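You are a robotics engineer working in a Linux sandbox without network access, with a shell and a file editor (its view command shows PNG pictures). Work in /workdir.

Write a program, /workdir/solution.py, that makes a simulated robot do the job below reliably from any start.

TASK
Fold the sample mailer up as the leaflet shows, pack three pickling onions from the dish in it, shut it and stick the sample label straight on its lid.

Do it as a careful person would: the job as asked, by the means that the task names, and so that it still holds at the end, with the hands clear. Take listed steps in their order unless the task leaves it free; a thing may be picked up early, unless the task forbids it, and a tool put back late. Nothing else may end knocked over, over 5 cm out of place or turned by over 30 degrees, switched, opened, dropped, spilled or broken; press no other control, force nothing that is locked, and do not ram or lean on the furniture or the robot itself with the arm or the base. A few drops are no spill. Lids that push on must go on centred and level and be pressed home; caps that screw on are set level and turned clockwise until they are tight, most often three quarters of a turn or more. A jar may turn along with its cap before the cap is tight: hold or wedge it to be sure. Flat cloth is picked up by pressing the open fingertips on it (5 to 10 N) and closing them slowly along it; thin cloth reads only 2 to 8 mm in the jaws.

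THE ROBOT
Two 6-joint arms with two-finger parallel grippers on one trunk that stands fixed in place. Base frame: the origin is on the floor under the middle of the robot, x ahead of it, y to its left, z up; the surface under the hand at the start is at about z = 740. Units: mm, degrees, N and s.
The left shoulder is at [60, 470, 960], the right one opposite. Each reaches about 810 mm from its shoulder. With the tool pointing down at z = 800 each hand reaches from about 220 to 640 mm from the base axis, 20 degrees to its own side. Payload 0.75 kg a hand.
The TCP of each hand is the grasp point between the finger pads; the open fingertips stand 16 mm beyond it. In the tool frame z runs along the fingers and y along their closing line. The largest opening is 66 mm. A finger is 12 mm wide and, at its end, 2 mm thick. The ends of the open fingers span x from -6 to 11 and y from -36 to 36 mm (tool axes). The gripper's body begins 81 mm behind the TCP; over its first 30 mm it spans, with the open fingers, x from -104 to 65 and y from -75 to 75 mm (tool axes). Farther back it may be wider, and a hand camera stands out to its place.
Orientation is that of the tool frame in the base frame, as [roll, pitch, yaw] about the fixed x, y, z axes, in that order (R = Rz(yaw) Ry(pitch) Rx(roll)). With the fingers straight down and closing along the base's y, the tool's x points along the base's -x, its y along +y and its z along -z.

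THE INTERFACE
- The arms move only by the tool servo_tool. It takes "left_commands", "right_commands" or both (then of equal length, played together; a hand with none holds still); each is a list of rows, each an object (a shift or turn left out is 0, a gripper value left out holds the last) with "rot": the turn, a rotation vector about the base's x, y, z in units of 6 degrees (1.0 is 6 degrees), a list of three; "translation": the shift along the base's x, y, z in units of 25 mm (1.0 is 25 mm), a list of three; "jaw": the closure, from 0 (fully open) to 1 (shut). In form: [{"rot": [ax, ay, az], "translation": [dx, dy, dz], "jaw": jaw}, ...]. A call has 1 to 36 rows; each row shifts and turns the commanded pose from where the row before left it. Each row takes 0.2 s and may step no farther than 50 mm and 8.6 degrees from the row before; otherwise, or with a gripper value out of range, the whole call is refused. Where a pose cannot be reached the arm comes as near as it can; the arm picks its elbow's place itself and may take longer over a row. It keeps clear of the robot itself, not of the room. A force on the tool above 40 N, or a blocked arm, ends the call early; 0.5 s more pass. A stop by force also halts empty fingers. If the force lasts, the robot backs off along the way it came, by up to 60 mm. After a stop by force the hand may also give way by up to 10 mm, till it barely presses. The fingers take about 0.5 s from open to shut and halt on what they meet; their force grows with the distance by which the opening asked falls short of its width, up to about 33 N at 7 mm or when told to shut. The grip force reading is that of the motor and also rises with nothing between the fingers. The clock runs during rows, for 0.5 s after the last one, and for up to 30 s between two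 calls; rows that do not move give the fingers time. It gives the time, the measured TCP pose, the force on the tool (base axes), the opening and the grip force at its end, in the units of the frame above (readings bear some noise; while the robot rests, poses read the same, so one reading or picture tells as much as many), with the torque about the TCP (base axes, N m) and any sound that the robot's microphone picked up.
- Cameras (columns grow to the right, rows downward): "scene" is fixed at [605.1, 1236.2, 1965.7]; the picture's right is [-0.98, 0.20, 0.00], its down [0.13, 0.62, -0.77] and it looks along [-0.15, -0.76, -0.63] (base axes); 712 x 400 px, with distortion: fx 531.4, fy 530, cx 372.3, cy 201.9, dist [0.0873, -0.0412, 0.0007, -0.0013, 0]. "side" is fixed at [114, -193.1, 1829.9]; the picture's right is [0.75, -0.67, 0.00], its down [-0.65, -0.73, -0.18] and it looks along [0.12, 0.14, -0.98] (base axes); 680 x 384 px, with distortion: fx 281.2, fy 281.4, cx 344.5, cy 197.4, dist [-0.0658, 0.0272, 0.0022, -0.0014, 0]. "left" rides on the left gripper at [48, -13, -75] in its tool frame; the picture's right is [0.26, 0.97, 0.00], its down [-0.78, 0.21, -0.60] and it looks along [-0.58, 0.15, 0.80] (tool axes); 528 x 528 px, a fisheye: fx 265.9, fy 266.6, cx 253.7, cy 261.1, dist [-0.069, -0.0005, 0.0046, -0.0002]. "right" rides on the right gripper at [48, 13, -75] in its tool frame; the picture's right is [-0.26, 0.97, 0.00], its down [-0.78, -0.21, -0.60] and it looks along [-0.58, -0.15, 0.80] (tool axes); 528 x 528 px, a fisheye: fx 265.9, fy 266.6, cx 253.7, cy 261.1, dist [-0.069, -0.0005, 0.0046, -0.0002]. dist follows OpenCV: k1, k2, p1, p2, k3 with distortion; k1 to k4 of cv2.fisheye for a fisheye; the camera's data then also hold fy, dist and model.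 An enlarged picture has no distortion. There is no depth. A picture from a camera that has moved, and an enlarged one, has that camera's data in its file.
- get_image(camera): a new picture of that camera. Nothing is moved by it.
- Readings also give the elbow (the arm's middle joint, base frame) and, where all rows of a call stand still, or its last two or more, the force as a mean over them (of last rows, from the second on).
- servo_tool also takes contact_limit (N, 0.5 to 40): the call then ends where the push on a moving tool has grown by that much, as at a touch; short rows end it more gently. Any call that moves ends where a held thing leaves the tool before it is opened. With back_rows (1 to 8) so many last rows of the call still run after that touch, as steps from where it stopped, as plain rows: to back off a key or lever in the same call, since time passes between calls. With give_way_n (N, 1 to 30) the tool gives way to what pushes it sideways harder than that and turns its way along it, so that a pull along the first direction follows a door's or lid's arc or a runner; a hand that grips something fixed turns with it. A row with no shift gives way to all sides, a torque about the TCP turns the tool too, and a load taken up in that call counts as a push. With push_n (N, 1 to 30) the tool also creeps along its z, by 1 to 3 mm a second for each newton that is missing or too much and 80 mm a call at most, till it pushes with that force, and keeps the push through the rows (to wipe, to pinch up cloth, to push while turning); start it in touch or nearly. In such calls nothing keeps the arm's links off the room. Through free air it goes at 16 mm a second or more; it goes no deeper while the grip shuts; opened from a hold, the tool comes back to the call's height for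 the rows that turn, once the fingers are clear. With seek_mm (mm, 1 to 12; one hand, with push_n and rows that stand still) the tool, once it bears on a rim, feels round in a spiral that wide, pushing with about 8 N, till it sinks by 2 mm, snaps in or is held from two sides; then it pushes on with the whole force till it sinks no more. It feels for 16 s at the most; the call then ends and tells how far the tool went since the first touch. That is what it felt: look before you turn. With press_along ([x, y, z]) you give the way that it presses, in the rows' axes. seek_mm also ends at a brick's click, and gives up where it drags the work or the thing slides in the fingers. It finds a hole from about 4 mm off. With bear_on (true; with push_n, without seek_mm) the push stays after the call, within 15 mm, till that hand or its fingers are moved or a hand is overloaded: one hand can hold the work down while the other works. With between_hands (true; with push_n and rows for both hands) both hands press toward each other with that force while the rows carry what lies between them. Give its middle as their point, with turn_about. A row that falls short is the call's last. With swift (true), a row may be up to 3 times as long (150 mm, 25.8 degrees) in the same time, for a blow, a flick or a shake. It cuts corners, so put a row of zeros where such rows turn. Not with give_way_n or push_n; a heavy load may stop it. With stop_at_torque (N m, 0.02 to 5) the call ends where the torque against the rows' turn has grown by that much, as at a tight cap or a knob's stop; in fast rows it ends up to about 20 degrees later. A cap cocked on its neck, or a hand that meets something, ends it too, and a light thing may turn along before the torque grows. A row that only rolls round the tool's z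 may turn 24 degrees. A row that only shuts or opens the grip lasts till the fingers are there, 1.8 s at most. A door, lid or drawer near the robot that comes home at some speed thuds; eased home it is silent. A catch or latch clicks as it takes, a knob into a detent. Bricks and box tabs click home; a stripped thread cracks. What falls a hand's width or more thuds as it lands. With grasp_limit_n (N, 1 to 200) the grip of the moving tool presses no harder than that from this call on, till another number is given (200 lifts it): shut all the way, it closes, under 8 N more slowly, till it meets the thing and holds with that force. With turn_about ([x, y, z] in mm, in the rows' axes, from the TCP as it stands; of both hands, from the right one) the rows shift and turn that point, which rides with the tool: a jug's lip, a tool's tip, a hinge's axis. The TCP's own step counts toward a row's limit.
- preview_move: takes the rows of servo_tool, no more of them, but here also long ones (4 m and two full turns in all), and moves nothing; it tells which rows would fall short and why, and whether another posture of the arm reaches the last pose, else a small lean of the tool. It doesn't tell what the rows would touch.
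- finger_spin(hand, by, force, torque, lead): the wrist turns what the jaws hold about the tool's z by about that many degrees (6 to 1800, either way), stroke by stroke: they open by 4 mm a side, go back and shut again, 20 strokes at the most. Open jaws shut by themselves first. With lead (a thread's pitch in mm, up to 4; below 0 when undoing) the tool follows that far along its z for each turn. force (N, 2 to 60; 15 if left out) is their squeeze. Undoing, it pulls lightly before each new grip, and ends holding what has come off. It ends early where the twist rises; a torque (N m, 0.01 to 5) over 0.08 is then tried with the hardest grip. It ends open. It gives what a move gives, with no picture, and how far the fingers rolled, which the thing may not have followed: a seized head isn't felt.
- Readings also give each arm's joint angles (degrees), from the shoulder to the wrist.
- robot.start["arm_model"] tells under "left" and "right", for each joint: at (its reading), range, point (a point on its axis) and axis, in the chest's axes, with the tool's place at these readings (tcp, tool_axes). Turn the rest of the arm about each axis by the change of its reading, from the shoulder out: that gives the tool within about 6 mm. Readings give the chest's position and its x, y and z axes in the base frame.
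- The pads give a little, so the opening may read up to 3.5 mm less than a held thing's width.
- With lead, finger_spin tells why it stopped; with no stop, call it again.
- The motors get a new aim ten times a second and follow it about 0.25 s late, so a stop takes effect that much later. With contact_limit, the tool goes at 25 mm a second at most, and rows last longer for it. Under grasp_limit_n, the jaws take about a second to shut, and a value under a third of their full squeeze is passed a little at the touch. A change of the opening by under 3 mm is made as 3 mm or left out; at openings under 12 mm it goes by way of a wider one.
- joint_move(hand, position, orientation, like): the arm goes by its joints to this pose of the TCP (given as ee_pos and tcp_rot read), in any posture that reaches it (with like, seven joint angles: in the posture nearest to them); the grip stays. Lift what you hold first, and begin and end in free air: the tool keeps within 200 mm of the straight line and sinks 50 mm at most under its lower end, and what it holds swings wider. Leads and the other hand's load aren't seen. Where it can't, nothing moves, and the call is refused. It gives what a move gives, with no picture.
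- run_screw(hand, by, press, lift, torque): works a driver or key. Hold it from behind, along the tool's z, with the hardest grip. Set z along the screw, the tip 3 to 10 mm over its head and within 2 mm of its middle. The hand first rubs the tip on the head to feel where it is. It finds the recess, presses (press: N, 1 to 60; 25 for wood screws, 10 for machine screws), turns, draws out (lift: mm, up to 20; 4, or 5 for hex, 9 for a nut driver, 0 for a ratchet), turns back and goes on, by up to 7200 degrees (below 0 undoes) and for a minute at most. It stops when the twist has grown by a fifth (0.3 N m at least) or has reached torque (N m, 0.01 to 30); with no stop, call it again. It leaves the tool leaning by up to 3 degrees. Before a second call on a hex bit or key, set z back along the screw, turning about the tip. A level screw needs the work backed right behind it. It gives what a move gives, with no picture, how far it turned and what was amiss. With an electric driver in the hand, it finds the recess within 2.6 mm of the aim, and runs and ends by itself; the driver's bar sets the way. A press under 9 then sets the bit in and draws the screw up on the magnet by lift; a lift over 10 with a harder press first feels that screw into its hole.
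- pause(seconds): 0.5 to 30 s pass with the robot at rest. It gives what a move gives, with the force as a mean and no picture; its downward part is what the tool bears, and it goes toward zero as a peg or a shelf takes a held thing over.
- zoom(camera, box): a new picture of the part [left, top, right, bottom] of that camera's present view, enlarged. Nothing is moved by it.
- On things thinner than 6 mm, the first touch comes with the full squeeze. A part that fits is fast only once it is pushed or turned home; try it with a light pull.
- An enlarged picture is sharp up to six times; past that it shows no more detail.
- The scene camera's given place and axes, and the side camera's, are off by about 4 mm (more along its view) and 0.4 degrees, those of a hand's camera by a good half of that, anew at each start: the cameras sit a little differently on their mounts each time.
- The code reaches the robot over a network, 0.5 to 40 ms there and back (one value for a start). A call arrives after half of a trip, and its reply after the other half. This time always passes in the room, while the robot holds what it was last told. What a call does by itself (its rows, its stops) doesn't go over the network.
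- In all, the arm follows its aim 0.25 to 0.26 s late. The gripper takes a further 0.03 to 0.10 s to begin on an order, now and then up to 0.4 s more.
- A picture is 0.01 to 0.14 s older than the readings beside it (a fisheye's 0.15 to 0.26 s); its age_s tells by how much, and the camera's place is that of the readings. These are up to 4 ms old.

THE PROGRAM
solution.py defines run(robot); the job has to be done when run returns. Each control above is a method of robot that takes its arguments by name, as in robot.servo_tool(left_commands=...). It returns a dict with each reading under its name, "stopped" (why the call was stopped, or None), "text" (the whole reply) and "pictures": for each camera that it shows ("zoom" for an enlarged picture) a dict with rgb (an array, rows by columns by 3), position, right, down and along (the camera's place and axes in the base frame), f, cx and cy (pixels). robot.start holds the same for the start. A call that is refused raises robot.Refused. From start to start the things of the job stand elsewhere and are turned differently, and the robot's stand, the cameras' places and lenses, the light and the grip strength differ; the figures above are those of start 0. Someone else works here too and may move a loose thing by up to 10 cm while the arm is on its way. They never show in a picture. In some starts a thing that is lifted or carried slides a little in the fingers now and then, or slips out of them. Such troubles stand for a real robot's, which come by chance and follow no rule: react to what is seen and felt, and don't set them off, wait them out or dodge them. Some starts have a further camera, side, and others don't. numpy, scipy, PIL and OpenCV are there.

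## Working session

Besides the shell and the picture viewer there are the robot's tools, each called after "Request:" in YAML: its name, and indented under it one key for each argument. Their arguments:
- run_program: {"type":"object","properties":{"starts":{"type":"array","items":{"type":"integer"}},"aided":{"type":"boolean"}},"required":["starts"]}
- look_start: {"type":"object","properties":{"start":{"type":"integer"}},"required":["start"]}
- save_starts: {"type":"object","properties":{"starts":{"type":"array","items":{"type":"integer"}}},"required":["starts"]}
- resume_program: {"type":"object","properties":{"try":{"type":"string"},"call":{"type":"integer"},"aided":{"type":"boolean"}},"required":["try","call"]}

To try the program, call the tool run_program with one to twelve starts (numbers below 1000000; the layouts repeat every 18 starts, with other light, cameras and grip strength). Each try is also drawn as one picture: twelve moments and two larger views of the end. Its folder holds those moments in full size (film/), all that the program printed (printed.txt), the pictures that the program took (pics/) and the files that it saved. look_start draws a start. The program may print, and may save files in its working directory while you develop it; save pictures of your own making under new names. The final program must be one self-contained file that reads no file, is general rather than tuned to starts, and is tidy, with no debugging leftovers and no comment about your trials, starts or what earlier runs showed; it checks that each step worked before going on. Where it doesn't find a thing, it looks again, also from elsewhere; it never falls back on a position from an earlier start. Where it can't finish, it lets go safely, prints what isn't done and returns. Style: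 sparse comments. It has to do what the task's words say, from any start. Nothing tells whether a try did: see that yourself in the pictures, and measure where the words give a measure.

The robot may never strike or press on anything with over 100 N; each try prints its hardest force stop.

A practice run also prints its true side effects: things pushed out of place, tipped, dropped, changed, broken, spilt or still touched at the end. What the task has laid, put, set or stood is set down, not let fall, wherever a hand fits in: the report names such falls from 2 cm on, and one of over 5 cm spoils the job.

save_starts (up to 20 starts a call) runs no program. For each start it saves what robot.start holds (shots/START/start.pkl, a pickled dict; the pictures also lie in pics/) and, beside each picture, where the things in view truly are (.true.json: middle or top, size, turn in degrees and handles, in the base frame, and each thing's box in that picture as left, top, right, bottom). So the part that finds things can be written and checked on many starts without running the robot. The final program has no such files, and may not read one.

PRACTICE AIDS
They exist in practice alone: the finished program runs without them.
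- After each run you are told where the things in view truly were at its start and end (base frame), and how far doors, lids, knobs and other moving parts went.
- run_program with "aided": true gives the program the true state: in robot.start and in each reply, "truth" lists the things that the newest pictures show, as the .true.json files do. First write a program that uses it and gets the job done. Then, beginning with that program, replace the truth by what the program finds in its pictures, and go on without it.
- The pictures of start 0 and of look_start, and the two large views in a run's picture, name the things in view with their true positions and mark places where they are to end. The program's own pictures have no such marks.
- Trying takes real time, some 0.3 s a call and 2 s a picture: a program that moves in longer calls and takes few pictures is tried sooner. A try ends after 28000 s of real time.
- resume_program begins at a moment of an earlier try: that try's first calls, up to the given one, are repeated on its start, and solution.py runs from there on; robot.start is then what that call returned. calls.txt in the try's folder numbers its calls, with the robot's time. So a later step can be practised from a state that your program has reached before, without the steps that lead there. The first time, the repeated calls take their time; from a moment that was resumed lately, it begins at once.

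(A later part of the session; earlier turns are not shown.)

Request:
run_program:
  starts: [240,241,242,243,244,245,246,247,248,249,250,251]
  aided: false

```text
start 240: the program ran to its end; ended at 1382 s after 1046 calls; force stops 2, the hardest at 40 N; side effects: none; picture: runs/151_start240/film.png
truly, at the start (base frame, mm): sample mailer middle [257.0, -26.0, 741.0], turned -119.0 degrees; pickling onion middle [319.0, 399.0, 763.0], turned -16.0 degrees; sample mailer inside top [261.0, -28.0, 743.0], turned -119.0 degrees; pickling onion middle [303.0, 324.0, 765.0], turned -16.0 degrees; pickling onion middle [277.0, 253.0, 764.0], turned -16.0 degrees; sample label middle [310.0, -417.0, 815.0], turned -89.0 degrees; sample mailer back wall middle [335.0, -70.0, 741.0], turned to -0.0 degrees (shut 90.0, open 0.0); sample mailer lid middle [412.0, -112.0, 741.0], turned to -0.0 degrees (shut 90.0, open 0.0); sample mailer right back ear middle [276.0, -174.0, 741.0], turned to 0.0 degrees (shut 90.0, open 0.0); sample mailer right lid wing middle [358.0, -209.0, 741.0], turned to 0.0 degrees (shut 90.0, open 0.0); sample mailer left back ear middle [392.0, 36.0, 741.0], turned to 0.0 degrees (shut 90.0, open 0.0); sample mailer left lid wing middle [465.0, -15.0, 741.0], turned to 0.0 degrees (shut 90.0, open 0.0); sample mailer right outer wall middle [194.0, -141.0, 741.0], turned to -0.0 degrees (shut 90.0, open 0.0); sample mailer tuck flap middle [485.0, -152.0, 741.0], turned to -0.0 degrees (shut 90.0, open 0.0); sample mailer left outer wall middle [321.0, 88.0, 741.0], turned to -0.0 degrees (shut 90.0, open 0.0); sample mailer right wall top middle [176.0, -172.0, 741.0], turned to 0.0 degrees (shut 90.0, open 0.0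)
truly, at the end (base frame, mm): sample mailer middle [386.0, -31.0, 741.0], turned -81.0 degrees; pickling onion middle [392.0, 25.0, 763.0], turned -169.0 degrees; sample mailer inside top [390.0, -30.0, 743.0], turned -81.0 degrees; pickling onion middle [412.0, -80.0, 764.0], turned -169.0 degrees; pickling onion middle [374.0, -31.0, 762.0], turned -170.0 degrees; sample label middle [394.0, -50.0, 806.0], turned -81.0 degrees; sample mailer left wall top middle [370.0, 63.0, 806.0], turned to 92.6 degrees (shut 90.0, open 0.0); sample mailer right wall top middle [401.0, -125.0, 806.0], turned to 92.9 degrees (shut 90.0, open 0.0); sample mailer left outer wall middle [369.0, 66.0, 774.0], turned to 89.6 degrees (shut 90.0, open 0.0); sample mailer left inner wall middle [371.0, 59.0, 774.0], turned to 86.7 degrees (shut 90.0, open 0.0); sample mailer right outer wall middle [402.0, -128.0, 774.0], turned to 89.6 degrees (shut 90.0, open 0.0); sample mailer right front ear middle [370.0, -130.0, 773.0], turned to 89.5 degrees (shut 90.0, open 0.0); sample mailer left lid wing middle [373.0, 50.0, 781.0], turned to 102.4 degrees (shut 90.0, open 0.0); sample mailer right inner wall middle [401.0, -121.0, 774.0], turned to 86.5 degrees (shut 90.0, open 0.0); sample mailer left front ear middle [339.0, 57.0, 773.0], turned to 89.5 degrees (shut 90.0, open 0.0); sample mailer right lid wing middle [400.0, -111.0, 781.0], turned to 103.1 degrees (shut 90.0, open 0.0)
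truly, parts that move: sample mailer back wall turns from 90 (shut) to 0 (open) degrees: -0 at the start, -0 to 103.4 on the way, 91.2 at the end; sample mailer lid turns from 90 (shut) to 0 (open) degrees: -0 at the start, -5.8 to 91.5 on the way, 91.2 at the end; sample mailer right back ear turns from 90 (shut) to 0 (open) degrees: 0 at the start, -43.3 to 155.5 on the way, 89.5 at the end; sample mailer right lid wing turns from 90 (shut) to 0 (open) degrees: 0 at the start, -6.8 to 172 on the way, 103.1 at the end; sample mailer left back ear turns from 90 (shut) to 0 (open) degrees: 0 at the start, -43.3 to 161.7 on the way, 89.5 at the end; sample mailer left lid wing turns from 90 (shut) to 0 (open) degrees: 0 at the start, -0.3 to 172 on the way, 102.4 at the end; sample mailer right outer wall turns from 90 (shut) to 0 (open) degrees: -0 at the start, -0.8 to 90.5 on the way, 89.6 at the end; sample mailer tuck flap turns from 90 (shut) to 0 (open) degrees: -0 at the start, -0 to 139.1 on the way, 88.4 at the end

start 241: the program ran to its end; ended at 1313 s after 1000 calls; force stops 1, the hardest at 40 N; side effects: none; picture: runs/151_start241/film.png
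truly, at the start (base frame, mm): sample mailer middle [338.0, -23.0, 741.0], turned -60.0 degrees; pickling onion middle [272.0, 278.0, 764.0], turned -90.0 degrees; sample mailer inside top [341.0, -21.0, 743.0], turned -60.0 degrees; pickling onion middle [348.0, 272.0, 765.0], turned -90.0 degrees; pickling onion middle [424.0, 277.0, 763.0], turned -90.0 degrees; sample label middle [338.0, -425.0, 815.0], turned -69.0 degrees; sample mailer front wall middle [261.0, -67.0, 741.0], turned to 0.0 degrees (shut 90.0, open 0.0); sample mailer right outer wall middle [403.0, -136.0, 741.0], turned to -0.0 degrees (shut 90.0, open 0.0); sample mailer right front ear middle [322.0, -170.0, 741.0], turned to -0.0 degrees (shut 90.0, open 0.0); sample mailer right wall top middle [421.0, -167.0, 741.0], turned to 0.0 degrees (shut 90.0, open 0.0); sample mailer back wall middle [415.0, 22.0, 741.0], turned to -0.0 degrees (shut 90.0, open 0.0); sample mailer right back ear middle [473.0, -83.0, 741.0], turned to 0.0 degrees (shut 90.0, open 0.0); sample mailer right inner wall middle [439.0, -198.0, 741.0], turned to 0.0 degrees (shut 90.0, open 0.0); sample mailer left front ear middle [202.0, 37.0, 741.0], turned to -0.0 degrees (shut 90.0, open 0.0); sample mailer left outer wall middle [272.0, 91.0, 741.0], turned to -0.0 degrees (shut 90.0, open 0.0); sample mailer left inner wall middle [236.0, 152.0, 741.0], turned to 0.0 degrees (shut 90.0, open 0.0)
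truly, at the end (base frame, mm): sample mailer middle [384.0, -26.0, 741.0], turned -84.0 degrees; pickling onion middle [398.0, 29.0, 762.0], turned 8.0 degrees; sample mailer inside top [388.0, -26.0, 743.0], turned -84.0 degrees; pickling onion middle [402.0, -76.0, 764.0], turned -175.0 degrees; pickling onion middle [369.0, -28.0, 763.0], turned -177.0 degrees; sample label middle [387.0, -46.0, 806.0], turned -84.0 degrees; sample mailer left wall top middle [373.0, 68.0, 807.0], turned to 88.5 degrees (shut 90.0, open 0.0); sample mailer right wall top middle [395.0, -121.0, 807.0], turned to 89.5 degrees (shut 90.0, open 0.0); sample mailer left outer wall middle [373.0, 72.0, 774.0], turned to 89.6 degrees (shut 90.0, open 0.0); sample mailer left inner wall middle [374.0, 65.0, 775.0], turned to 90.9 degrees (shut 90.0, open 0.0); sample mailer right outer wall middle [395.0, -124.0, 774.0], turned to 89.6 degrees (shut 90.0, open 0.0); sample mailer left lid wing middle [376.0, 55.0, 781.0], turned to 102.5 degrees (shut 90.0, open 0.0); dish middle [348.0, 277.0, 749.0], turned -90.0 degrees; sample mailer right inner wall middle [395.0, -117.0, 775.0], turned to 89.9 degrees (shut 90.0, open 0.0); sample mailer right lid wing middle [394.0, -107.0, 781.0], turned to 103.1 degrees (shut 90.0, open 0.0); label feeder middle [374.0, -411.0, 777.0], turned -69.0 degrees
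truly, parts that move: sample mailer front wall turns from 90 (shut) to 0 (open) degrees: 0 at the start, 0 to 155.7 on the way, 89.2 at the end; sample mailer right outer wall turns from 90 (shut) to 0 (open) degrees: -0 at the start, -0.6 to 90.4 on the way, 89.6 at the end; sample mailer right front ear turns from 90 (shut) to 0 (open) degrees: -0 at the start, -53.6 to 163.6 on the way, 89.5 at the end; sample mailer right wall top turns from 90 (shut) to 0 (open) degrees: 0 at the start, 0 to 99.6 on the way, 89.5 at the end; sample mailer back wall turns from 90 (shut) to 0 (open) degrees: -0 at the start, -0 to 103.2 on the way, 91.2 at the end; sample mailer right back ear turns from 90 (shut) to 0 (open) degrees: 0 at the start, -42.6 to 160.5 on the way, 89.5 at the end; sample mailer right inner wall turns from 90 (shut) to 0 (open) degrees: 0 at the start, -0.1 to 109.4 on the way, 89.9 at the end; sample mailer left front ear turns from 90 (shut) to 0 (open) degrees: -0 at the start, -60.2 to 161.6 on the way, 89.5 at the end

start 242: the program ran to its end; ended at 1345 s after 1031 calls; force stops 1, the hardest at 40 N; side effects: none; picture: runs/151_start242/film.png
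truly, at the start (base frame, mm): sample mailer middle [237.0, 3.0, 741.0], turned -97.0 degrees; pickling onion middle [363.0, 276.0, 764.0], turned -81.0 degrees; sample mailer inside top [241.0, 2.0, 743.0], turned -97.0 degrees; pickling onion middle [512.0, 300.0, 763.0], turned -81.0 degrees; pickling onion middle [438.0, 283.0, 765.0], turned -81.0 degrees; sample label middle [301.0, -395.0, 815.0], turned -112.0 degrees; sample mailer back wall middle [326.0, -9.0, 741.0], turned to -0.0 degrees (shut 90.0, open 0.0); sample mailer right back ear middle [309.0, -128.0, 741.0], turned to 0.0 degrees (shut 90.0, open 0.0); sample mailer lid middle [412.0, -20.0, 741.0], turned to -0.0 degrees (shut 90.0, open 0.0); sample mailer right lid wing middle [398.0, -130.0, 741.0], turned to 0.0 degrees (shut 90.0, open 0.0); sample mailer right outer wall middle [220.0, -127.0, 741.0], turned to -0.0 degrees (shut 90.0, open 0.0); sample mailer tuck flap middle [495.0, -31.0, 741.0], turned to -0.0 degrees (shut 90.0, open 0.0); sample mailer right wall top middle [216.0, -163.0, 741.0], turned to 0.0 degrees (shut 90.0, open 0.0); sample mailer left inner wall middle [264.0, 203.0, 741.0], turned to 0.0 degrees (shut 90.0, open 0.0); sample mailer left back ear middle [340.0, 110.0, 741.0], turned to 0.0 degrees (shut 90.0, open 0.0); sample mailer left lid wing middle [427.0, 90.0, 741.0], turned to 0.0 degrees (shut 90.0, open 0.0)
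truly, at the end (base frame, mm): sample mailer middle [382.0, -32.0, 741.0], turned -85.0 degrees; pickling onion middle [402.0, 22.0, 763.0], turned -175.0 degrees; sample mailer inside top [386.0, -32.0, 743.0], turned -85.0 degrees; pickling onion middle [391.0, -89.0, 760.0], turned 178.0 degrees; pickling onion middle [371.0, -35.0, 762.0], turned -174.0 degrees; sample label middle [385.0, -52.0, 806.0], turned -85.0 degrees; sample mailer left wall top middle [374.0, 63.0, 806.0], turned to 92.5 degrees (shut 90.0, open 0.0); sample mailer right wall top middle [390.0, -127.0, 806.0], turned to 94.2 degrees (shut 90.0, open 0.0); sample mailer left outer wall middle [374.0, 66.0, 774.0], turned to 89.6 degrees (shut 90.0, open 0.0); sample mailer left inner wall middle [374.0, 59.0, 774.0], turned to 86.8 degrees (shut 90.0, open 0.0); sample mailer left lid wing middle [376.0, 49.0, 781.0], turned to 102.4 degrees (shut 90.0, open 0.0); sample mailer right outer wall middle [390.0, -131.0, 774.0], turned to 89.6 degrees (shut 90.0, open 0.0); sample mailer right inner wall middle [389.0, -123.0, 774.0], turned to 85.1 degrees (shut 90.0, open 0.0); sample mailer right lid wing middle [390.0, -115.0, 780.0], turned to 99.6 degrees (shut 90.0, open 0.0); dish middle [443.0, 286.0, 749.0], turned -78.0 degrees; label feeder middle [336.0, -409.0, 777.0], turned -112.0 degrees
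truly, parts that move: sample mailer back wall turns from 90 (shut) to 0 (open) degrees: -0 at the start, -0 to 103.3 on the way, 91.2 at the end; sample mailer right back ear turns from 90 (shut) to 0 (open) degrees: 0 at the start, -42.2 to 159.9 on the way, 89.5 at the end; sample mailer lid turns from 90 (shut) to 0 (open) degrees: -0 at the start, -4 to 91.5 on the way, 91.2 at the end; sample mailer right lid wing turns from 90 (shut) to 0 (open) degrees: 0 at the start, -7.1 to 172 on the way, 99.6 at the end; sample mailer right outer wall turns from 90 (shut) to 0 (open) degrees: -0 at the start, -1.4 to 90.4 on the way, 89.6 at the end; sample mailer tuck flap turns from 90 (shut) to 0 (open) degrees: -0 at the start, -0 to 136.7 on the way, 88.4 at the end; sample mailer right wall top turns from 90 (shut) to 0 (open) degrees: 0 at the start, 0 to 99.6 on the way, 94.2 at the end; sample mailer left inner wall turns from 90 (shut) to 0 (open) degrees: 0 at the start, 0 to 108.8 on the way, 86.8 at the end

start 243: the program ran to its end; ended at 1317 s after 1022 calls; force stops 3, the hardest at 40 N; side effects: none; picture: runs/151_start243/film.png
truly, at the start (base frame, mm): sample mailer middle [274.0, -52.0, 741.0], turned -61.0 degrees; pickling onion middle [382.0, 271.0, 765.0], turned -108.0 degrees; sample mailer inside top [277.0, -50.0, 743.0], turned -61.0 degrees; pickling onion middle [312.0, 300.0, 764.0], turned -108.0 degrees; pickling onion middle [456.0, 251.0, 763.0], turned -108.0 degrees; sample label middle [395.0, -406.0, 815.0], turned -113.0 degrees; dish middle [384.0, 275.0, 749.0], turned -108.0 degrees; sample mailer left lid wing middle [374.0, 131.0, 741.0], turned to 0.0 degrees (shut 90.0, open 0.0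); sample mailer right outer wall middle [337.0, -166.0, 741.0], turned to -0.0 degrees (shut 90.0, open 0.0); sample mailer right back ear middle [409.0, -114.0, 741.0], turned to 0.0 degrees (shut 90.0, open 0.0); sample mailer back wall middle [352.0, -8.0, 741.0], turned to -0.0 degrees (shut 90.0, open 0.0); sample mailer right wall top middle [355.0, -198.0, 741.0], turned to 0.0 degrees (shut 90.0, open 0.0); sample mailer right front ear middle [255.0, -199.0, 741.0], turned to -0.0 degrees (shut 90.0, open 0.0); sample mailer right inner wall middle [372.0, -228.0, 741.0], turned to 0.0 degrees (shut 90.0, open 0.0); sample mailer front wall middle [196.0, -95.0, 741.0], turned to 0.0 degrees (shut 90.0, open 0.0); sample mailer left back ear middle [292.0, 96.0, 741.0], turned to 0.0 degrees (shut 90.0, open 0.0)
truly, at the end (base frame, mm): sample mailer middle [390.0, -31.0, 741.0], turned -85.0 degrees; pickling onion middle [403.0, 24.0, 762.0], turned 5.0 degrees; sample mailer inside top [394.0, -31.0, 743.0], turned -85.0 degrees; pickling onion middle [408.0, -78.0, 764.0], turned -175.0 degrees; pickling onion middle [377.0, -31.0, 763.0], turned -176.0 degrees; sample label middle [393.0, -50.0, 806.0], turned -85.0 degrees; sample mailer left wall top middle [381.0, 64.0, 806.0], turned to 91.7 degrees (shut 90.0, open 0.0); sample mailer right wall top middle [398.0, -126.0, 806.0], turned to 93.4 degrees (shut 90.0, open 0.0); sample mailer left outer wall middle [381.0, 67.0, 774.0], turned to 89.6 degrees (shut 90.0, open 0.0); sample mailer left inner wall middle [381.0, 60.0, 774.0], turned to 87.7 degrees (shut 90.0, open 0.0); sample mailer left lid wing middle [383.0, 50.0, 781.0], turned to 102.4 degrees (shut 90.0, open 0.0); sample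 mailer right outer wall middle [399.0, -129.0, 774.0], turned to 89.6 degrees (shut 90.0, open 0.0); dish middle [384.0, 275.0, 749.0], turned -108.0 degrees; sample mailer right inner wall middle [398.0, -122.0, 774.0], turned to 85.9 degrees (shut 90.0, open 0.0); sample mailer right lid wing middle [398.0, -112.0, 781.0], turned to 103.1 degrees (shut 90.0, open 0.0); label feeder middle [430.0, -420.0, 777.0], turned -113.0 degrees
truly, parts that move: sample mailer left lid wing turns from 90 (shut) to 0 (open) degrees: 0 at the start, -0.6 to 172 on the way, 102.4 at the end; sample mailer right outer wall turns from 90 (shut) to 0 (open) degrees: -0 at the start, -1.2 to 90.4 on the way, 89.6 at the end; sample mailer right back ear turns from 90 (shut) to 0 (open) degrees: 0 at the start, -47.4 to 159.6 on the way, 89.5 at the end; sample mailer back wall turns from 90 (shut) to 0 (open) degrees: -0 at the start, -0 to 103.2 on the way, 91.2 at the end; sample mailer right wall top turns from 90 (shut) to 0 (open) degrees: 0 at the start, 0 to 99.6 on the way, 93.4 at the end; sample mailer right front ear turns from 90 (shut) to 0 (open) degrees: -0 at the start, -45.4 to 165.9 on the way, 89.5 at the end; sample mailer right inner wall turns from 90 (shut) to 0 (open) degrees: 0 at the start, 0 to 109.3 on the way, 85.9 at the end; sample mailer front wall turns from 90 (shut) to 0 (open) degrees: 0 at the start, 0 to 153.1 on the way, 89.2 at the end

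start 244: the program ran to its end; ended at 965 s after 719 calls; force stops 2, the hardest at 40 N; side effects: none; picture: runs/151_start244/film.png
truly, at the start (base frame, mm): sample mailer middle [266.0, 9.0, 741.0], turned -54.0 degrees; pickling onion middle [441.0, 388.0, 763.0], turned -84.0 degrees; sample mailer inside top [269.0, 11.0, 743.0], turned -54.0 degrees; pickling onion middle [365.0, 375.0, 765.0], turned -84.0 degrees; pickling onion middle [290.0, 372.0, 764.0], turned -84.0 degrees; sample label middle [277.0, -361.0, 815.0], turned -92.0 degrees; dish middle [365.0, 380.0, 749.0], turned -84.0 degrees; sample mailer back wall middle [338.0, 61.0, 741.0], turned to -0.0 degrees (shut 90.0, open 0.0); sample mailer front wall middle [193.0, -43.0, 741.0], turned to 0.0 degrees (shut 90.0, open 0.0); sample mailer right outer wall middle [342.0, -98.0, 741.0], turned to -0.0 degrees (shut 90.0, open 0.0); sample mailer right back ear middle [407.0, -38.0, 741.0], turned to 0.0 degrees (shut 90.0, open 0.0); sample mailer right front ear middle [264.0, -140.0, 741.0], turned to -0.0 degrees (shut 90.0, open 0.0); sample mailer right wall top middle [363.0, -127.0, 741.0], turned to 0.0 degrees (shut 90.0, open 0.0); sample mailer left outer wall middle [189.0, 115.0, 741.0], turned to -0.0 degrees (shut 90.0, open 0.0); sample mailer left lid wing middle [345.0, 202.0, 741.0], turned to 0.0 degrees (shut 90.0, open 0.0); sample mailer right inner wall middle [383.0, -156.0, 741.0], turned to 0.0 degrees (shut 90.0, open 0.0)
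truly, at the end (base frame, mm): sample mailer middle [373.0, 14.0, 741.0], turned -90.0 degrees; pickling onion middle [441.0, 388.0, 763.0], turned -84.0 degrees; sample mailer inside top [377.0, 14.0, 743.0], turned -90.0 degrees; pickling onion middle [365.0, 375.0, 765.0], turned -84.0 degrees; pickling onion middle [290.0, 372.0, 764.0], turned -84.0 degrees; sample label middle [277.0, -361.0, 815.0], turned -92.0 degrees; sample mailer left lid wing middle [437.0, 124.0, 861.0], turned to 0.0 degrees (shut 90.0, open 0.0); sample mailer right lid wing middle [436.0, -98.0, 861.0], turned to 1.5 degrees (shut 90.0, open 0.0); sample mailer left wall top middle [374.0, 153.0, 795.0], turned to 34.1 degrees (shut 90.0, open 0.0); sample mailer left inner wall middle [374.0, 124.0, 811.0], turned to 71.7 degrees (shut 90.0, open 0.0); sample mailer right inner wall middle [372.0, -188.0, 742.0], turned to -0.1 degrees (shut 90.0, open 0.0); sample mailer right wall top middle [372.0, -153.0, 742.0], turned to 0.3 degrees (shut 90.0, open 0.0); sample mailer left outer wall middle [374.0, 133.0, 767.0], turned to 50.8 degrees (shut 90.0, open 0.0); sample mailer left back ear middle [407.0, 110.0, 774.0], turned to 85.8 degrees (shut 90.0, open 0.0); sample mailer right back ear middle [406.0, -83.0, 774.0], turned to 87.2 degrees (shut 90.0, open 0.0); sample mailer right outer wall middle [373.0, -117.0, 742.0], turned to 0.3 degrees (shut 90.0, open 0.0)
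truly, parts that move: sample mailer back wall turns from 90 (shut) to 0 (open) degrees: -0 at the start, -0 to 103.9 on the way, 86.5 at the end; sample mailer front wall turns from 90 (shut) to 0 (open) degrees: 0 at the start, 0 to 154.3 on the way, 89.7 at the end; sample mailer right outer wall turns from 90 (shut) to 0 (open) degrees: -0 at the start, -0 to 1.1 on the way, 0.3 at the end; sample mailer right back ear turns from 90 (shut) to 0 (open) degrees: 0 at the start, -39.5 to 162.3 on the way, 87.2 at the end; sample mailer right front ear turns from 90 (shut) to 0 (open) degrees: -0 at the start, -50.4 to 161.4 on the way, 87.1 at the end; sample mailer right wall top turns from 90 (shut) to 0 (open) degrees: 0 at the start, 0 to 1.2 on the way, 0.3 at the end; sample mailer left outer wall turns from 90 (shut) to 0 (open) degrees: -0 at the start, -0 to 90.5 on the way, 50.8 at the end; sample mailer left lid wing turns from 90 (shut) to 0 (open) degrees: 0 at the start, 0 to 0.2 on the way, 0 at the end
Not done: folding the mailer, packing the onions, shutting the lid, sticking on the label (the left hand fell short).

start 245: the program ran to its end; ended at 1391 s after 1051 calls; force stops 1, the hardest at 40 N; side effects: none; picture: runs/151_start245/film.png
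truly, at the start (base frame, mm): sample mailer middle [288.0, 25.0, 741.0], turned -72.0 degrees; pickling onion middle [439.0, 284.0, 763.0], turned -105.0 degrees; sample mailer inside top [292.0, 27.0, 743.0], turned -72.0 degrees; pickling onion middle [293.0, 324.0, 764.0], turned -105.0 degrees; pickling onion middle [364.0, 299.0, 765.0], turned -105.0 degrees; sample label middle [257.0, -368.0, 815.0], turned -108.0 degrees; sample mailer front wall middle [204.0, -2.0, 741.0], turned to 0.0 degrees (shut 90.0, open 0.0); sample mailer right outer wall middle [329.0, -99.0, 741.0], turned to -0.0 degrees (shut 90.0, open 0.0); dish middle [366.0, 304.0, 749.0], turned -105.0 degrees; sample mailer right front ear middle [242.0, -116.0, 741.0], turned to -0.0 degrees (shut 90.0, open 0.0); sample mailer back wall middle [373.0, 53.0, 741.0], turned to -0.0 degrees (shut 90.0, open 0.0); sample mailer right wall top middle [340.0, -133.0, 741.0], turned to 0.0 degrees (shut 90.0, open 0.0); sample mailer right back ear middle [409.0, -62.0, 741.0], turned to 0.0 degrees (shut 90.0, open 0.0); sample mailer right inner wall middle [351.0, -167.0, 741.0], turned to 0.0 degrees (shut 90.0, open 0.0); sample mailer left outer wall middle [247.0, 150.0, 741.0], turned to -0.0 degrees (shut 90.0, open 0.0); sample mailer left front ear middle [167.0, 112.0, 741.0], turned to -0.0 degrees (shut 90.0, open 0.0)
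truly, at the end (base frame, mm): sample mailer middle [399.0, -30.0, 741.0], turned -82.0 degrees; pickling onion middle [415.0, 24.0, 762.0], turned -171.0 degrees; sample mailer inside top [403.0, -29.0, 743.0], turned -82.0 degrees; pickling onion middle [425.0, -85.0, 764.0], turned -169.0 degrees; pickling onion middle [387.0, -34.0, 763.0], turned -173.0 degrees; sample label middle [398.0, -51.0, 806.0], turned -82.0 degrees; sample mailer left wall top middle [386.0, 64.0, 806.0], turned to 92.4 degrees (shut 90.0, open 0.0); sample mailer right wall top middle [413.0, -124.0, 806.0], turned to 93.9 degrees (shut 90.0, open 0.0); sample mailer left outer wall middle [385.0, 68.0, 774.0], turned to 89.6 degrees (shut 90.0, open 0.0); sample mailer left inner wall middle [386.0, 60.0, 774.0], turned to 86.9 degrees (shut 90.0, open 0.0); sample mailer right outer wall middle [413.0, -128.0, 774.0], turned to 89.6 degrees (shut 90.0, open 0.0); sample mailer left lid wing middle [389.0, 51.0, 781.0], turned to 102.5 degrees (shut 90.0, open 0.0); sample mailer right inner wall middle [412.0, -120.0, 774.0], turned to 85.4 degrees (shut 90.0, open 0.0); sample mailer right lid wing middle [412.0, -112.0, 781.0], turned to 99.7 degrees (shut 90.0, open 0.0); dish middle [366.0, 304.0, 749.0], turned -105.0 degrees; label feeder middle [293.0, -380.0, 777.0], turned -108.0 degrees
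truly, parts that move: sample mailer front wall turns from 90 (shut) to 0 (open) degrees: 0 at the start, 0 to 152.6 on the way, 89.2 at the end; sample mailer right outer wall turns from 90 (shut) to 0 (open) degrees: -0 at the start, -1.6 to 90.5 on the way, 89.6 at the end; sample mailer right front ear turns from 90 (shut) to 0 (open) degrees: -0 at the start, -44.2 to 164.6 on the way, 89.5 at the end; sample mailer back wall turns from 90 (shut) to 0 (open) degrees: -0 at the start, -0 to 103.9 on the way, 91.2 at the end; sample mailer right wall top turns from 90 (shut) to 0 (open) degrees: 0 at the start, 0 to 99 on the way, 93.9 at the end; sample mailer right back ear turns from 90 (shut) to 0 (open) degrees: 0 at the start, -61.1 to 161.4 on the way, 89.5 at the end; sample mailer right inner wall turns from 90 (shut) to 0 (open) degrees: 0 at the start, 0 to 109.7 on the way, 85.4 at the end; sample mailer left outer wall turns from 90 (shut) to 0 (open) degrees: -0 at the start, -0.1 to 90.6 on the way, 89.6 at the end

start 246: the program ran to its end; ended at 1294 s after 977 calls; force stops 2, the hardest at 40 N; side effects: none; picture: runs/151_start246/film.png
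truly, at the start (base frame, mm): sample mailer middle [316.0, -47.0, 741.0], turned -95.0 degrees; pickling onion middle [337.0, 317.0, 765.0], turned 68.0 degrees; sample mailer inside top [320.0, -47.0, 743.0], turned -95.0 degrees; pickling onion middle [406.0, 285.0, 764.0], turned 68.0 degrees; pickling onion middle [265.0, 341.0, 763.0], turned 68.0 degrees; sample label middle [273.0, -409.0, 815.0], turned -108.0 degrees; dish middle [335.0, 313.0, 749.0], turned 68.0 degrees; sample mailer back wall middle [405.0, -55.0, 741.0], turned to -0.0 degrees (shut 90.0, open 0.0); sample mailer right back ear middle [393.0, -174.0, 741.0], turned to 0.0 degrees (shut 90.0, open 0.0); sample mailer right outer wall middle [305.0, -177.0, 741.0], turned to -0.0 degrees (shut 90.0, open 0.0); sample mailer front wall middle [228.0, -39.0, 741.0], turned to 0.0 degrees (shut 90.0, open 0.0); sample mailer lid middle [492.0, -62.0, 741.0], turned to -0.0 degrees (shut 90.0, open 0.0); sample mailer right wall top middle [301.0, -213.0, 741.0], turned to 0.0 degrees (shut 90.0, open 0.0); sample mailer left back ear middle [414.0, 65.0, 741.0], turned to 0.0 degrees (shut 90.0, open 0.0); sample mailer right front ear middle [218.0, -159.0, 741.0], turned to -0.0 degrees (shut 90.0, open 0.0); sample mailer left outer wall middle [327.0, 84.0, 741.0], turned to -0.0 degrees (shut 90.0, open 0.0)
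truly, at the end (base frame, mm): sample mailer middle [394.0, -34.0, 741.0], turned -82.0 degrees; pickling onion middle [407.0, 19.0, 763.0], turned 9.0 degrees; sample mailer inside top [398.0, -33.0, 743.0], turned -82.0 degrees; pickling onion middle [428.0, -81.0, 764.0], turned 10.0 degrees; pickling onion middle [384.0, -35.0, 762.0], turned -169.0 degrees; sample label middle [397.0, -53.0, 806.0], turned -81.0 degrees; sample mailer left wall top middle [380.0, 60.0, 806.0], turned to 92.5 degrees (shut 90.0, open 0.0); sample mailer right wall top middle [408.0, -128.0, 806.0], turned to 94.1 degrees (shut 90.0, open 0.0); sample mailer left outer wall middle [379.0, 64.0, 774.0], turned to 89.6 degrees (shut 90.0, open 0.0); sample mailer right outer wall middle [408.0, -131.0, 774.0], turned to 89.6 degrees (shut 90.0, open 0.0); sample mailer left inner wall middle [380.0, 57.0, 774.0], turned to 86.8 degrees (shut 90.0, open 0.0); sample mailer right inner wall middle [407.0, -124.0, 774.0], turned to 85.2 degrees (shut 90.0, open 0.0); sample mailer left lid wing middle [383.0, 47.0, 781.0], turned to 102.4 degrees (shut 90.0, open 0.0); sample mailer right lid wing middle [407.0, -114.0, 781.0], turned to 103.1 degrees (shut 90.0, open 0.0); sample mailer left front ear middle [348.0, 56.0, 773.0], turned to 89.5 degrees (shut 90.0, open 0.0); dish middle [335.0, 313.0, 749.0], turned 68.0 degrees
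truly, parts that move: sample mailer back wall turns from 90 (shut) to 0 (open) degrees: -0 at the start, -0 to 104.8 on the way, 91.2 at the end; sample mailer right back ear turns from 90 (shut) to 0 (open) degrees: 0 at the start, -42.8 to 157.6 on the way, 89.5 at the end; sample mailer right outer wall turns from 90 (shut) to 0 (open) degrees: -0 at the start, -0.7 to 90.4 on the way, 89.6 at the end; sample mailer front wall turns from 90 (shut) to 0 (open) degrees: 0 at the start, 0 to 154.4 on the way, 89.2 at the end; sample mailer lid turns from 90 (shut) to 0 (open) degrees: -0 at the start, -1.3 to 91.5 on the way, 91.2 at the end; sample mailer right wall top turns from 90 (shut) to 0 (open) degrees: 0 at the start, 0 to 98.1 on the way, 94.1 at the end; sample mailer left back ear turns from 90 (shut) to 0 (open) degrees: 0 at the start, -42.8 to 161.1 on the way, 89.5 at the end; sample mailer right front ear turns from 90 (shut) to 0 (open) degrees: -0 at the start, -49.7 to 165.1 on the way, 89.5 at the end

start 247: the program ran to its end; ended at 1017 s after 747 calls; force stops 2, the hardest at 40 N; side effects: none; picture: runs/151_start247/film.png
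truly, at the start (base frame, mm): sample mailer middle [324.0, -72.0, 741.0], turned -81.0 degrees; pickling onion middle [346.0, 261.0, 765.0], turned -86.0 degrees; sample mailer inside top [328.0, -72.0, 743.0], turned -81.0 degrees; pickling onion middle [271.0, 261.0, 764.0], turned -86.0 degrees; pickling onion middle [422.0, 270.0, 763.0], turned -86.0 degrees; sample label middle [254.0, -446.0, 815.0], turned -94.0 degrees; sample mailer right outer wall middle [345.0, -202.0, 741.0], turned to -0.0 degrees (shut 90.0, open 0.0); sample mailer left inner wall middle [291.0, 127.0, 741.0], turned to 0.0 degrees (shut 90.0, open 0.0); sample mailer right front ear middle [257.0, -205.0, 741.0], turned to -0.0 degrees (shut 90.0, open 0.0); sample mailer left wall top middle [297.0, 92.0, 741.0], turned to 0.0 degrees (shut 90.0, open 0.0); sample mailer front wall middle [236.0, -87.0, 741.0], turned to 0.0 degrees (shut 90.0, open 0.0); sample mailer right wall top middle [351.0, -237.0, 741.0], turned to 0.0 degrees (shut 90.0, open 0.0); sample mailer left outer wall middle [302.0, 57.0, 741.0], turned to -0.0 degrees (shut 90.0, open 0.0); sample mailer right back ear middle [430.0, -177.0, 741.0], turned to 0.0 degrees (shut 90.0, open 0.0); sample mailer back wall middle [412.0, -58.0, 741.0], turned to -0.0 degrees (shut 90.0, open 0.0); sample mailer left back ear middle [391.0, 60.0, 741.0], turned to 0.0 degrees (shut 90.0, open 0.0)
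truly, at the end (base frame, mm): sample mailer middle [382.0, -63.0, 741.0], turned -94.0 degrees; pickling onion middle [346.0, 261.0, 765.0], turned -86.0 degrees; sample mailer inside top [386.0, -63.0, 743.0], turned -94.0 degrees; pickling onion middle [271.0, 261.0, 764.0], turned -86.0 degrees; pickling onion middle [422.0, 270.0, 763.0], turned -86.0 degrees; sample label middle [254.0, -446.0, 815.0], turned -94.0 degrees; sample mailer right lid wing middle [440.0, -178.0, 861.0], turned to -1.2 degrees (shut 90.0, open 0.0); sample mailer left lid wing middle [454.0, 44.0, 861.0], turned to -0.0 degrees (shut 90.0, open 0.0); sample mailer left wall top middle [392.0, 76.0, 796.0], turned to 39.2 degrees (shut 90.0, open 0.0); sample mailer left inner wall middle [390.0, 46.0, 809.0], turned to 71.3 degrees (shut 90.0, open 0.0); sample mailer right inner wall middle [369.0, -264.0, 742.0], turned to -0.1 degrees (shut 90.0, open 0.0); sample mailer left outer wall middle [390.0, 56.0, 767.0], turned to 51.2 degrees (shut 90.0, open 0.0); sample mailer right wall top middle [372.0, -229.0, 742.0], turned to 0.4 degrees (shut 90.0, open 0.0); sample mailer right back ear middle [410.0, -162.0, 774.0], turned to 84.7 degrees (shut 90.0, open 0.0); sample mailer left back ear middle [422.0, 31.0, 774.0], turned to 87.8 degrees (shut 90.0, open 0.0); sample mailer right outer wall middle [374.0, -193.0, 742.0], turned to 0.1 degrees (shut 90.0, open 0.0)
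truly, parts that move: sample mailer right outer wall turns from 90 (shut) to 0 (open) degrees: -0 at the start, -0.1 to 1.4 on the way, 0.1 at the end; sample mailer left inner wall turns from 90 (shut) to 0 (open) degrees: 0 at the start, 0 to 119.4 on the way, 71.3 at the end; sample mailer right front ear turns from 90 (shut) to 0 (open) degrees: -0 at the start, -50.8 to 164.4 on the way, 88.5 at the end; sample mailer left wall top turns from 90 (shut) to 0 (open) degrees: 0 at the start, -0.8 to 69.7 on the way, 39.2 at the end; sample mailer front wall turns from 90 (shut) to 0 (open) degrees: 0 at the start, 0 to 154.7 on the way, 91 at the end; sample mailer right wall top turns from 90 (shut) to 0 (open) degrees: 0 at the start, 0 to 1.1 on the way, 0.4 at the end; sample mailer left outer wall turns from 90 (shut) to 0 (open) degrees: -0 at the start, -0.1 to 90.4 on the way, 51.2 at the end; sample mailer right back ear turns from 90 (shut) to 0 (open) degrees: 0 at the start, -43 to 157.2 on the way, 84.7 at the end
Not done: folding the mailer, packing the onions, shutting the lid, sticking on the label (it did not hold).

start 248: the program ran to its end; ended at 1388 s after 1074 calls; force stops 1, the hardest at 40 N; side effects: none; picture: runs/151_start248/film.png
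truly, at the start (base frame, mm): sample mailer middle [330.0, 52.0, 741.0], turned -119.0 degrees; pickling onion middle [322.0, 351.0, 765.0], turned -93.0 degrees; sample mailer inside top [333.0, 50.0, 743.0], turned -119.0 degrees; pickling onion middle [247.0, 361.0, 764.0], turned -93.0 degrees; pickling onion middle [399.0, 352.0, 763.0], turned -93.0 degrees; sample label middle [322.0, -322.0, 815.0], turned -87.0 degrees; dish middle [323.0, 356.0, 749.0], turned -93.0 degrees; sample mailer right back ear middle [349.0, -95.0, 741.0], turned to 0.0 degrees (shut 90.0, open 0.0); sample mailer back wall middle [408.0, 9.0, 741.0], turned to -0.0 degrees (shut 90.0, open 0.0); sample mailer right outer wall middle [267.0, -63.0, 741.0], turned to -0.0 degrees (shut 90.0, open 0.0); sample mailer right wall top middle [250.0, -94.0, 741.0], turned to 0.0 degrees (shut 90.0, open 0.0); sample mailer right lid wing middle [432.0, -130.0, 741.0], turned to 0.0 degrees (shut 90.0, open 0.0); sample mailer lid middle [485.0, -33.0, 741.0], turned to -0.0 degrees (shut 90.0, open 0.0); sample mailer right inner wall middle [233.0, -125.0, 741.0], turned to 0.0 degrees (shut 90.0, open 0.0); sample mailer right front ear middle [195.0, -11.0, 741.0], turned to -0.0 degrees (shut 90.0, open 0.0); sample mailer front wall middle [252.0, 95.0, 741.0], turned to 0.0 degrees (shut 90.0, open 0.0)
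truly, at the end (base frame, mm): sample mailer middle [381.0, -28.0, 741.0], turned -86.0 degrees; pickling onion middle [399.0, 24.0, 762.0], turned -176.0 degrees; sample mailer inside top [385.0, -28.0, 743.0], turned -86.0 degrees; pickling onion middle [402.0, -80.0, 764.0], turned -175.0 degrees; pickling onion middle [367.0, -28.0, 763.0], turned 95.0 degrees; sample label middle [383.0, -46.0, 806.0], turned -86.0 degrees; label feeder middle [360.0, -320.0, 777.0], turned -87.0 degrees; sample mailer left wall top middle [374.0, 67.0, 807.0], turned to 89.2 degrees (shut 90.0, open 0.0); sample mailer right wall top middle [388.0, -123.0, 806.0], turned to 94.1 degrees (shut 90.0, open 0.0); sample mailer left outer wall middle [373.0, 70.0, 774.0], turned to 89.6 degrees (shut 90.0, open 0.0); sample mailer right outer wall middle [388.0, -127.0, 774.0], turned to 89.6 degrees (shut 90.0, open 0.0); sample mailer left inner wall middle [374.0, 63.0, 775.0], turned to 90.2 degrees (shut 90.0, open 0.0); sample mailer left lid wing middle [376.0, 53.0, 781.0], turned to 102.4 degrees (shut 90.0, open 0.0); sample mailer right inner wall middle [388.0, -120.0, 774.0], turned to 85.2 degrees (shut 90.0, open 0.0); sample mailer left front ear middle [342.0, 64.0, 773.0], turned to 89.5 degrees (shut 90.0, open 0.0); sample mailer right lid wing middle [388.0, -110.0, 781.0], turned to 103.1 degrees (shut 90.0, open 0.0)
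truly, parts that move: sample mailer right back ear turns from 90 (shut) to 0 (open) degrees: 0 at the start, -44.2 to 158.9 on the way, 89.5 at the end; sample mailer back wall turns from 90 (shut) to 0 (open) degrees: -0 at the start, -0 to 103.2 on the way, 91.2 at the end; sample mailer right outer wall turns from 90 (shut) to 0 (open) degrees: -0 at the start, -1.6 to 90.5 on the way, 89.6 at the end; sample mailer right wall top turns from 90 (shut) to 0 (open) degrees: 0 at the start, 0 to 99 on the way, 94.1 at the end; sample mailer right lid wing turns from 90 (shut) to 0 (open) degrees: 0 at the start, -0.2 to 172 on the way, 103.1 at the end; sample mailer lid turns from 90 (shut) to 0 (open) degrees: -0 at the start, -2.7 to 91.5 on the way, 91.2 at the end; sample mailer right inner wall turns from 90 (shut) to 0 (open) degrees: 0 at the start, -0.1 to 109.2 on the way, 85.2 at the end; sample mailer right front ear turns from 90 (shut) to 0 (open) degrees: -0 at the start, -49.5 to 164.8 on the way, 89.5 at the end

start 249: the program ran to its end; ended at 1260 s after 961 calls; force stops 0; side effects: none; picture: runs/151_start249/film.png
truly, at the start (base frame, mm): sample mailer middle [329.0, 24.0, 741.0], turned -114.0 degrees; pickling onion middle [259.0, 331.0, 764.0], turned -97.0 degrees; sample mailer inside top [332.0, 22.0, 743.0], turned -114.0 degrees; pickling onion middle [333.0, 317.0, 765.0], turned -97.0 degrees; pickling onion middle [409.0, 313.0, 763.0], turned -97.0 degrees; sample label middle [319.0, -429.0, 815.0], turned -53.0 degrees; sample mailer back wall middle [410.0, -13.0, 741.0], turned to -0.0 degrees (shut 90.0, open 0.0); sample mailer right back ear middle [359.0, -121.0, 741.0], turned to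 0.0 degrees (shut 90.0, open 0.0); sample mailer right outer wall middle [275.0, -95.0, 741.0], turned to -0.0 degrees (shut 90.0, open 0.0); sample mailer lid middle [490.0, -49.0, 741.0], turned to -0.0 degrees (shut 90.0, open 0.0); sample mailer front wall middle [248.0, 61.0, 741.0], turned to 0.0 degrees (shut 90.0, open 0.0); sample mailer right wall top middle [260.0, -128.0, 741.0], turned to 0.0 degrees (shut 90.0, open 0.0); sample mailer right lid wing middle [444.0, -150.0, 741.0], turned to 0.0 degrees (shut 90.0, open 0.0); sample mailer right front ear middle [199.0, -49.0, 741.0], turned to -0.0 degrees (shut 90.0, open 0.0); sample mailer left back ear middle [458.0, 97.0, 741.0], turned to 0.0 degrees (shut 90.0, open 0.0); sample mailer left outer wall middle [383.0, 143.0, 741.0], turned to -0.0 degrees (shut 90.0, open 0.0)
truly, at the end (base frame, mm): sample mailer middle [400.0, -27.0, 741.0], turned -82.0 degrees; pickling onion middle [413.0, 27.0, 762.0], turned -172.0 degrees; sample mailer inside top [404.0, -26.0, 743.0], turned -82.0 degrees; pickling onion middle [435.0, -76.0, 764.0], turned -170.0 degrees; pickling onion middle [394.0, -30.0, 763.0], turned 9.0 degrees; sample label middle [402.0, -46.0, 806.0], turned -82.0 degrees; sample mailer left wall top middle [387.0, 68.0, 807.0], turned to 89.2 degrees (shut 90.0, open 0.0); sample mailer right wall top middle [414.0, -121.0, 806.0], turned to 93.6 degrees (shut 90.0, open 0.0); sample mailer left outer wall middle [386.0, 71.0, 774.0], turned to 89.6 degrees (shut 90.0, open 0.0); sample mailer left inner wall middle [387.0, 64.0, 775.0], turned to 90.2 degrees (shut 90.0, open 0.0); sample mailer right outer wall middle [415.0, -124.0, 774.0], turned to 89.6 degrees (shut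 90.0, open 0.0); sample mailer left lid wing middle [390.0, 54.0, 781.0], turned to 102.5 degrees (shut 90.0, open 0.0); sample mailer right inner wall middle [413.0, -117.0, 774.0], turned to 85.8 degrees (shut 90.0, open 0.0); sample mailer left front ear middle [355.0, 63.0, 773.0], turned to 89.5 degrees (shut 90.0, open 0.0); sample mailer right lid wing middle [413.0, -107.0, 781.0], turned to 103.1 degrees (shut 90.0, open 0.0); label feeder middle [349.0, -406.0, 777.0], turned -53.0 degrees
truly, parts that move: sample mailer back wall turns from 90 (shut) to 0 (open) degrees: -0 at the start, -0 to 103.9 on the way, 91.2 at the end; sample mailer right back ear turns from 90 (shut) to 0 (open) degrees: 0 at the start, -41.9 to 158.9 on the way, 89.5 at the end; sample mailer right outer wall turns from 90 (shut) to 0 (open) degrees: -0 at the start, -0.4 to 90.4 on the way, 89.6 at the end; sample mailer lid turns from 90 (shut) to 0 (open) degrees: -0 at the start, -1.8 to 91.5 on the way, 91.2 at the end; sample mailer front wall turns from 90 (shut) to 0 (open) degrees: 0 at the start, 0 to 154.8 on the way, 89.2 at the end; sample mailer right wall top turns from 90 (shut) to 0 (open) degrees: 0 at the start, 0 to 99.7 on the way, 93.6 at the end; sample mailer right lid wing turns from 90 (shut) to 0 (open) degrees: 0 at the start, -4.5 to 172 on the way, 103.1 at the end; sample mailer right front ear turns from 90 (shut) to 0 (open) degrees: -0 at the start, -51.1 to 163.8 on the way, 89.5 at the end

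start 250: the program ran to its end; ended at 1272 s after 980 calls; force stops 1, the hardest at 40 N; side effects: none; picture: runs/151_start250/film.png
truly, at the start (base frame, mm): sample mailer middle [251.0, -28.0, 741.0], turned -77.0 degrees; pickling onion middle [300.0, 266.0, 763.0], turned 99.0 degrees; sample mailer inside top [255.0, -27.0, 743.0], turned -77.0 degrees; pickling onion middle [374.0, 282.0, 765.0], turned 99.0 degrees; pickling onion middle [450.0, 288.0, 764.0], turned 99.0 degrees; sample label middle [319.0, -439.0, 815.0], turned -66.0 degrees; sample mailer right back ear middle [364.0, -124.0, 741.0], turned to 0.0 degrees (shut 90.0, open 0.0); sample mailer back wall middle [338.0, -7.0, 741.0], turned to -0.0 degrees (shut 90.0, open 0.0); sample mailer right outer wall middle [281.0, -155.0, 741.0], turned to -0.0 degrees (shut 90.0, open 0.0); sample mailer right lid wing middle [448.0, -95.0, 741.0], turned to 0.0 degrees (shut 90.0, open 0.0); sample mailer right wall top middle [290.0, -190.0, 741.0], turned to 0.0 degrees (shut 90.0, open 0.0); sample mailer lid middle [422.0, 13.0, 741.0], turned to -0.0 degrees (shut 90.0, open 0.0); sample mailer right inner wall middle [298.0, -225.0, 741.0], turned to 0.0 degrees (shut 90.0, open 0.0); sample mailer left back ear middle [308.0, 109.0, 741.0], turned to 0.0 degrees (shut 90.0, open 0.0); sample mailer right front ear middle [194.0, -165.0, 741.0], turned to -0.0 degrees (shut 90.0, open 0.0); sample mailer left inner wall middle [204.0, 169.0, 741.0], turned to 0.0 degrees (shut 90.0, open 0.0)
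truly, at the end (base frame, mm): sample mailer middle [388.0, -33.0, 741.0], turned -83.0 degrees; pickling onion middle [402.0, 24.0, 762.0], turned 7.0 degrees; sample mailer inside top [392.0, -32.0, 743.0], turned -83.0 degrees; pickling onion middle [422.0, -81.0, 764.0], turned 9.0 degrees; pickling onion middle [375.0, -34.0, 763.0], turned 7.0 degrees; sample label middle [389.0, -53.0, 806.0], turned -83.0 degrees; sample mailer left wall top middle [376.0, 62.0, 806.0], turned to 92.5 degrees (shut 90.0, open 0.0); sample mailer right wall top middle [399.0, -127.0, 806.0], turned to 94.3 degrees (shut 90.0, open 0.0); sample mailer left outer wall middle [376.0, 65.0, 774.0], turned to 89.6 degrees (shut 90.0, open 0.0); sample mailer left inner wall middle [377.0, 58.0, 774.0], turned to 86.9 degrees (shut 90.0, open 0.0); sample mailer right outer wall middle [399.0, -131.0, 774.0], turned to 89.6 degrees (shut 90.0, open 0.0); sample mailer left lid wing middle [379.0, 48.0, 781.0], turned to 102.3 degrees (shut 90.0, open 0.0); dish middle [375.0, 277.0, 749.0], turned 99.0 degrees; sample mailer right inner wall middle [399.0, -124.0, 774.0], turned to 85.0 degrees (shut 90.0, open 0.0); sample mailer right lid wing middle [398.0, -114.0, 781.0], turned to 103.1 degrees (shut 90.0, open 0.0); label feeder middle [354.0, -424.0, 777.0], turned -66.0 degrees
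truly, parts that move: sample mailer right back ear turns from 90 (shut) to 0 (open) degrees: 0 at the start, -45.1 to 157.3 on the way, 89.5 at the end; sample mailer back wall turns from 90 (shut) to 0 (open) degrees: -0 at the start, -0 to 103.7 on the way, 91.2 at the end; sample mailer right outer wall turns from 90 (shut) to 0 (open) degrees: -0 at the start, -0.7 to 90.4 on the way, 89.6 at the end; sample mailer right lid wing turns from 90 (shut) to 0 (open) degrees: 0 at the start, -8 to 172 on the way, 103.1 at the end; sample mailer right wall top turns from 90 (shut) to 0 (open) degrees: 0 at the start, -0.1 to 99.6 on the way, 94.3 at the end; sample mailer lid turns from 90 (shut) to 0 (open) degrees: -0 at the start, -5.6 to 91.5 on the way, 91.2 at the end; sample mailer right inner wall turns from 90 (shut) to 0 (open) degrees: 0 at the start, -0.1 to 101.5 on the way, 85 at the end; sample mailer left back ear turns from 90 (shut) to 0 (open) degrees: 0 at the start, -45.1 to 162.5 on the way, 89.5 at the end

start 251: the program ran to its end; ended at 1387 s after 1057 calls; force stops 1, the hardest at 40 N; side effects: none; picture: runs/151_start251/film.png
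truly, at the start (base frame, mm): sample mailer middle [231.0, 23.0, 741.0], turned -91.0 degrees; pickling onion middle [349.0, 339.0, 765.0], turned 30.0 degrees; sample mailer inside top [235.0, 23.0, 743.0], turned -91.0 degrees; pickling onion middle [308.0, 403.0, 763.0], turned 30.0 degrees; pickling onion middle [383.0, 271.0, 764.0], turned 30.0 degrees; sample label middle [311.0, -379.0, 815.0], turned -124.0 degrees; dish middle [345.0, 337.0, 749.0], turned 30.0 degrees; sample mailer back wall middle [320.0, 21.0, 741.0], turned to -0.0 degrees (shut 90.0, open 0.0); sample mailer right back ear middle [315.0, -99.0, 741.0], turned to 0.0 degrees (shut 90.0, open 0.0); sample mailer right outer wall middle [228.0, -108.0, 741.0], turned to -0.0 degrees (shut 90.0, open 0.0); sample mailer left lid wing middle [410.0, 130.0, 741.0], turned to 0.0 degrees (shut 90.0, open 0.0); sample mailer left inner wall middle [236.0, 225.0, 741.0], turned to 0.0 degrees (shut 90.0, open 0.0); sample mailer left back ear middle [321.0, 141.0, 741.0], turned to 0.0 degrees (shut 90.0, open 0.0); sample mailer right wall top middle [227.0, -144.0, 741.0], turned to 0.0 degrees (shut 90.0, open 0.0); sample mailer lid middle [407.0, 19.0, 741.0], turned to -0.0 degrees (shut 90.0, open 0.0); sample mailer right lid wing middle [405.0, -92.0, 741.0], turned to 0.0 degrees (shut 90.0, open 0.0)
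truly, at the end (base frame, mm): sample mailer middle [394.0, -25.0, 741.0], turned -81.0 degrees; pickling onion middle [406.0, 29.0, 763.0], turned -171.0 degrees; sample mailer inside top [398.0, -25.0, 743.0], turned -81.0 degrees; pickling onion middle [418.0, -79.0, 764.0], turned -171.0 degrees; pickling onion middle [380.0, -28.0, 762.0], turned -172.0 degrees; sample label middle [393.0, -46.0, 806.0], turned -82.0 degrees; sample mailer left wall top middle [379.0, 69.0, 806.0], turned to 92.5 degrees (shut 90.0, open 0.0); sample mailer right wall top middle [409.0, -119.0, 806.0], turned to 93.3 degrees (shut 90.0, open 0.0); sample mailer left outer wall middle [379.0, 72.0, 774.0], turned to 89.6 degrees (shut 90.0, open 0.0); sample mailer left inner wall middle [380.0, 65.0, 774.0], turned to 86.8 degrees (shut 90.0, open 0.0); sample mailer right outer wall middle [410.0, -123.0, 774.0], turned to 89.6 degrees (shut 90.0, open 0.0); sample mailer left lid wing middle [382.0, 56.0, 781.0], turned to 102.5 degrees (shut 90.0, open 0.0); sample mailer right inner wall middle [408.0, -116.0, 774.0], turned to 86.0 degrees (shut 90.0, open 0.0); sample mailer right lid wing middle [408.0, -107.0, 781.0], turned to 101.1 degrees (shut 90.0, open 0.0); label feeder middle [343.0, -400.0, 777.0], turned -124.0 degrees; dish middle [344.0, 344.0, 749.0], turned 30.0 degrees
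truly, parts that move: sample mailer back wall turns from 90 (shut) to 0 (open) degrees: -0 at the start, -0 to 103.6 on the way, 91.2 at the end; sample mailer right back ear turns from 90 (shut) to 0 (open) degrees: 0 at the start, -56.8 to 164.1 on the way, 89.5 at the end; sample mailer right outer wall turns from 90 (shut) to 0 (open) degrees: -0 at the start, -1.6 to 90.5 on the way, 89.6 at the end; sample mailer left lid wing turns from 90 (shut) to 0 (open) degrees: 0 at the start, 0 to 172 on the way, 102.5 at the end; sample mailer left inner wall turns from 90 (shut) to 0 (open) degrees: 0 at the start, 0 to 108.3 on the way, 86.8 at the end; sample mailer left back ear turns from 90 (shut) to 0 (open) degrees: 0 at the start, -56.8 to 161.7 on the way, 89.5 at the end; sample mailer right wall top turns from 90 (shut) to 0 (open) degrees: 0 at the start, 0 to 99.5 on the way, 93.3 at the end; sample mailer lid turns from 90 (shut) to 0 (open) degrees: -0 at the start, -1.9 to 91.5 on the way, 91.2 at the end
```

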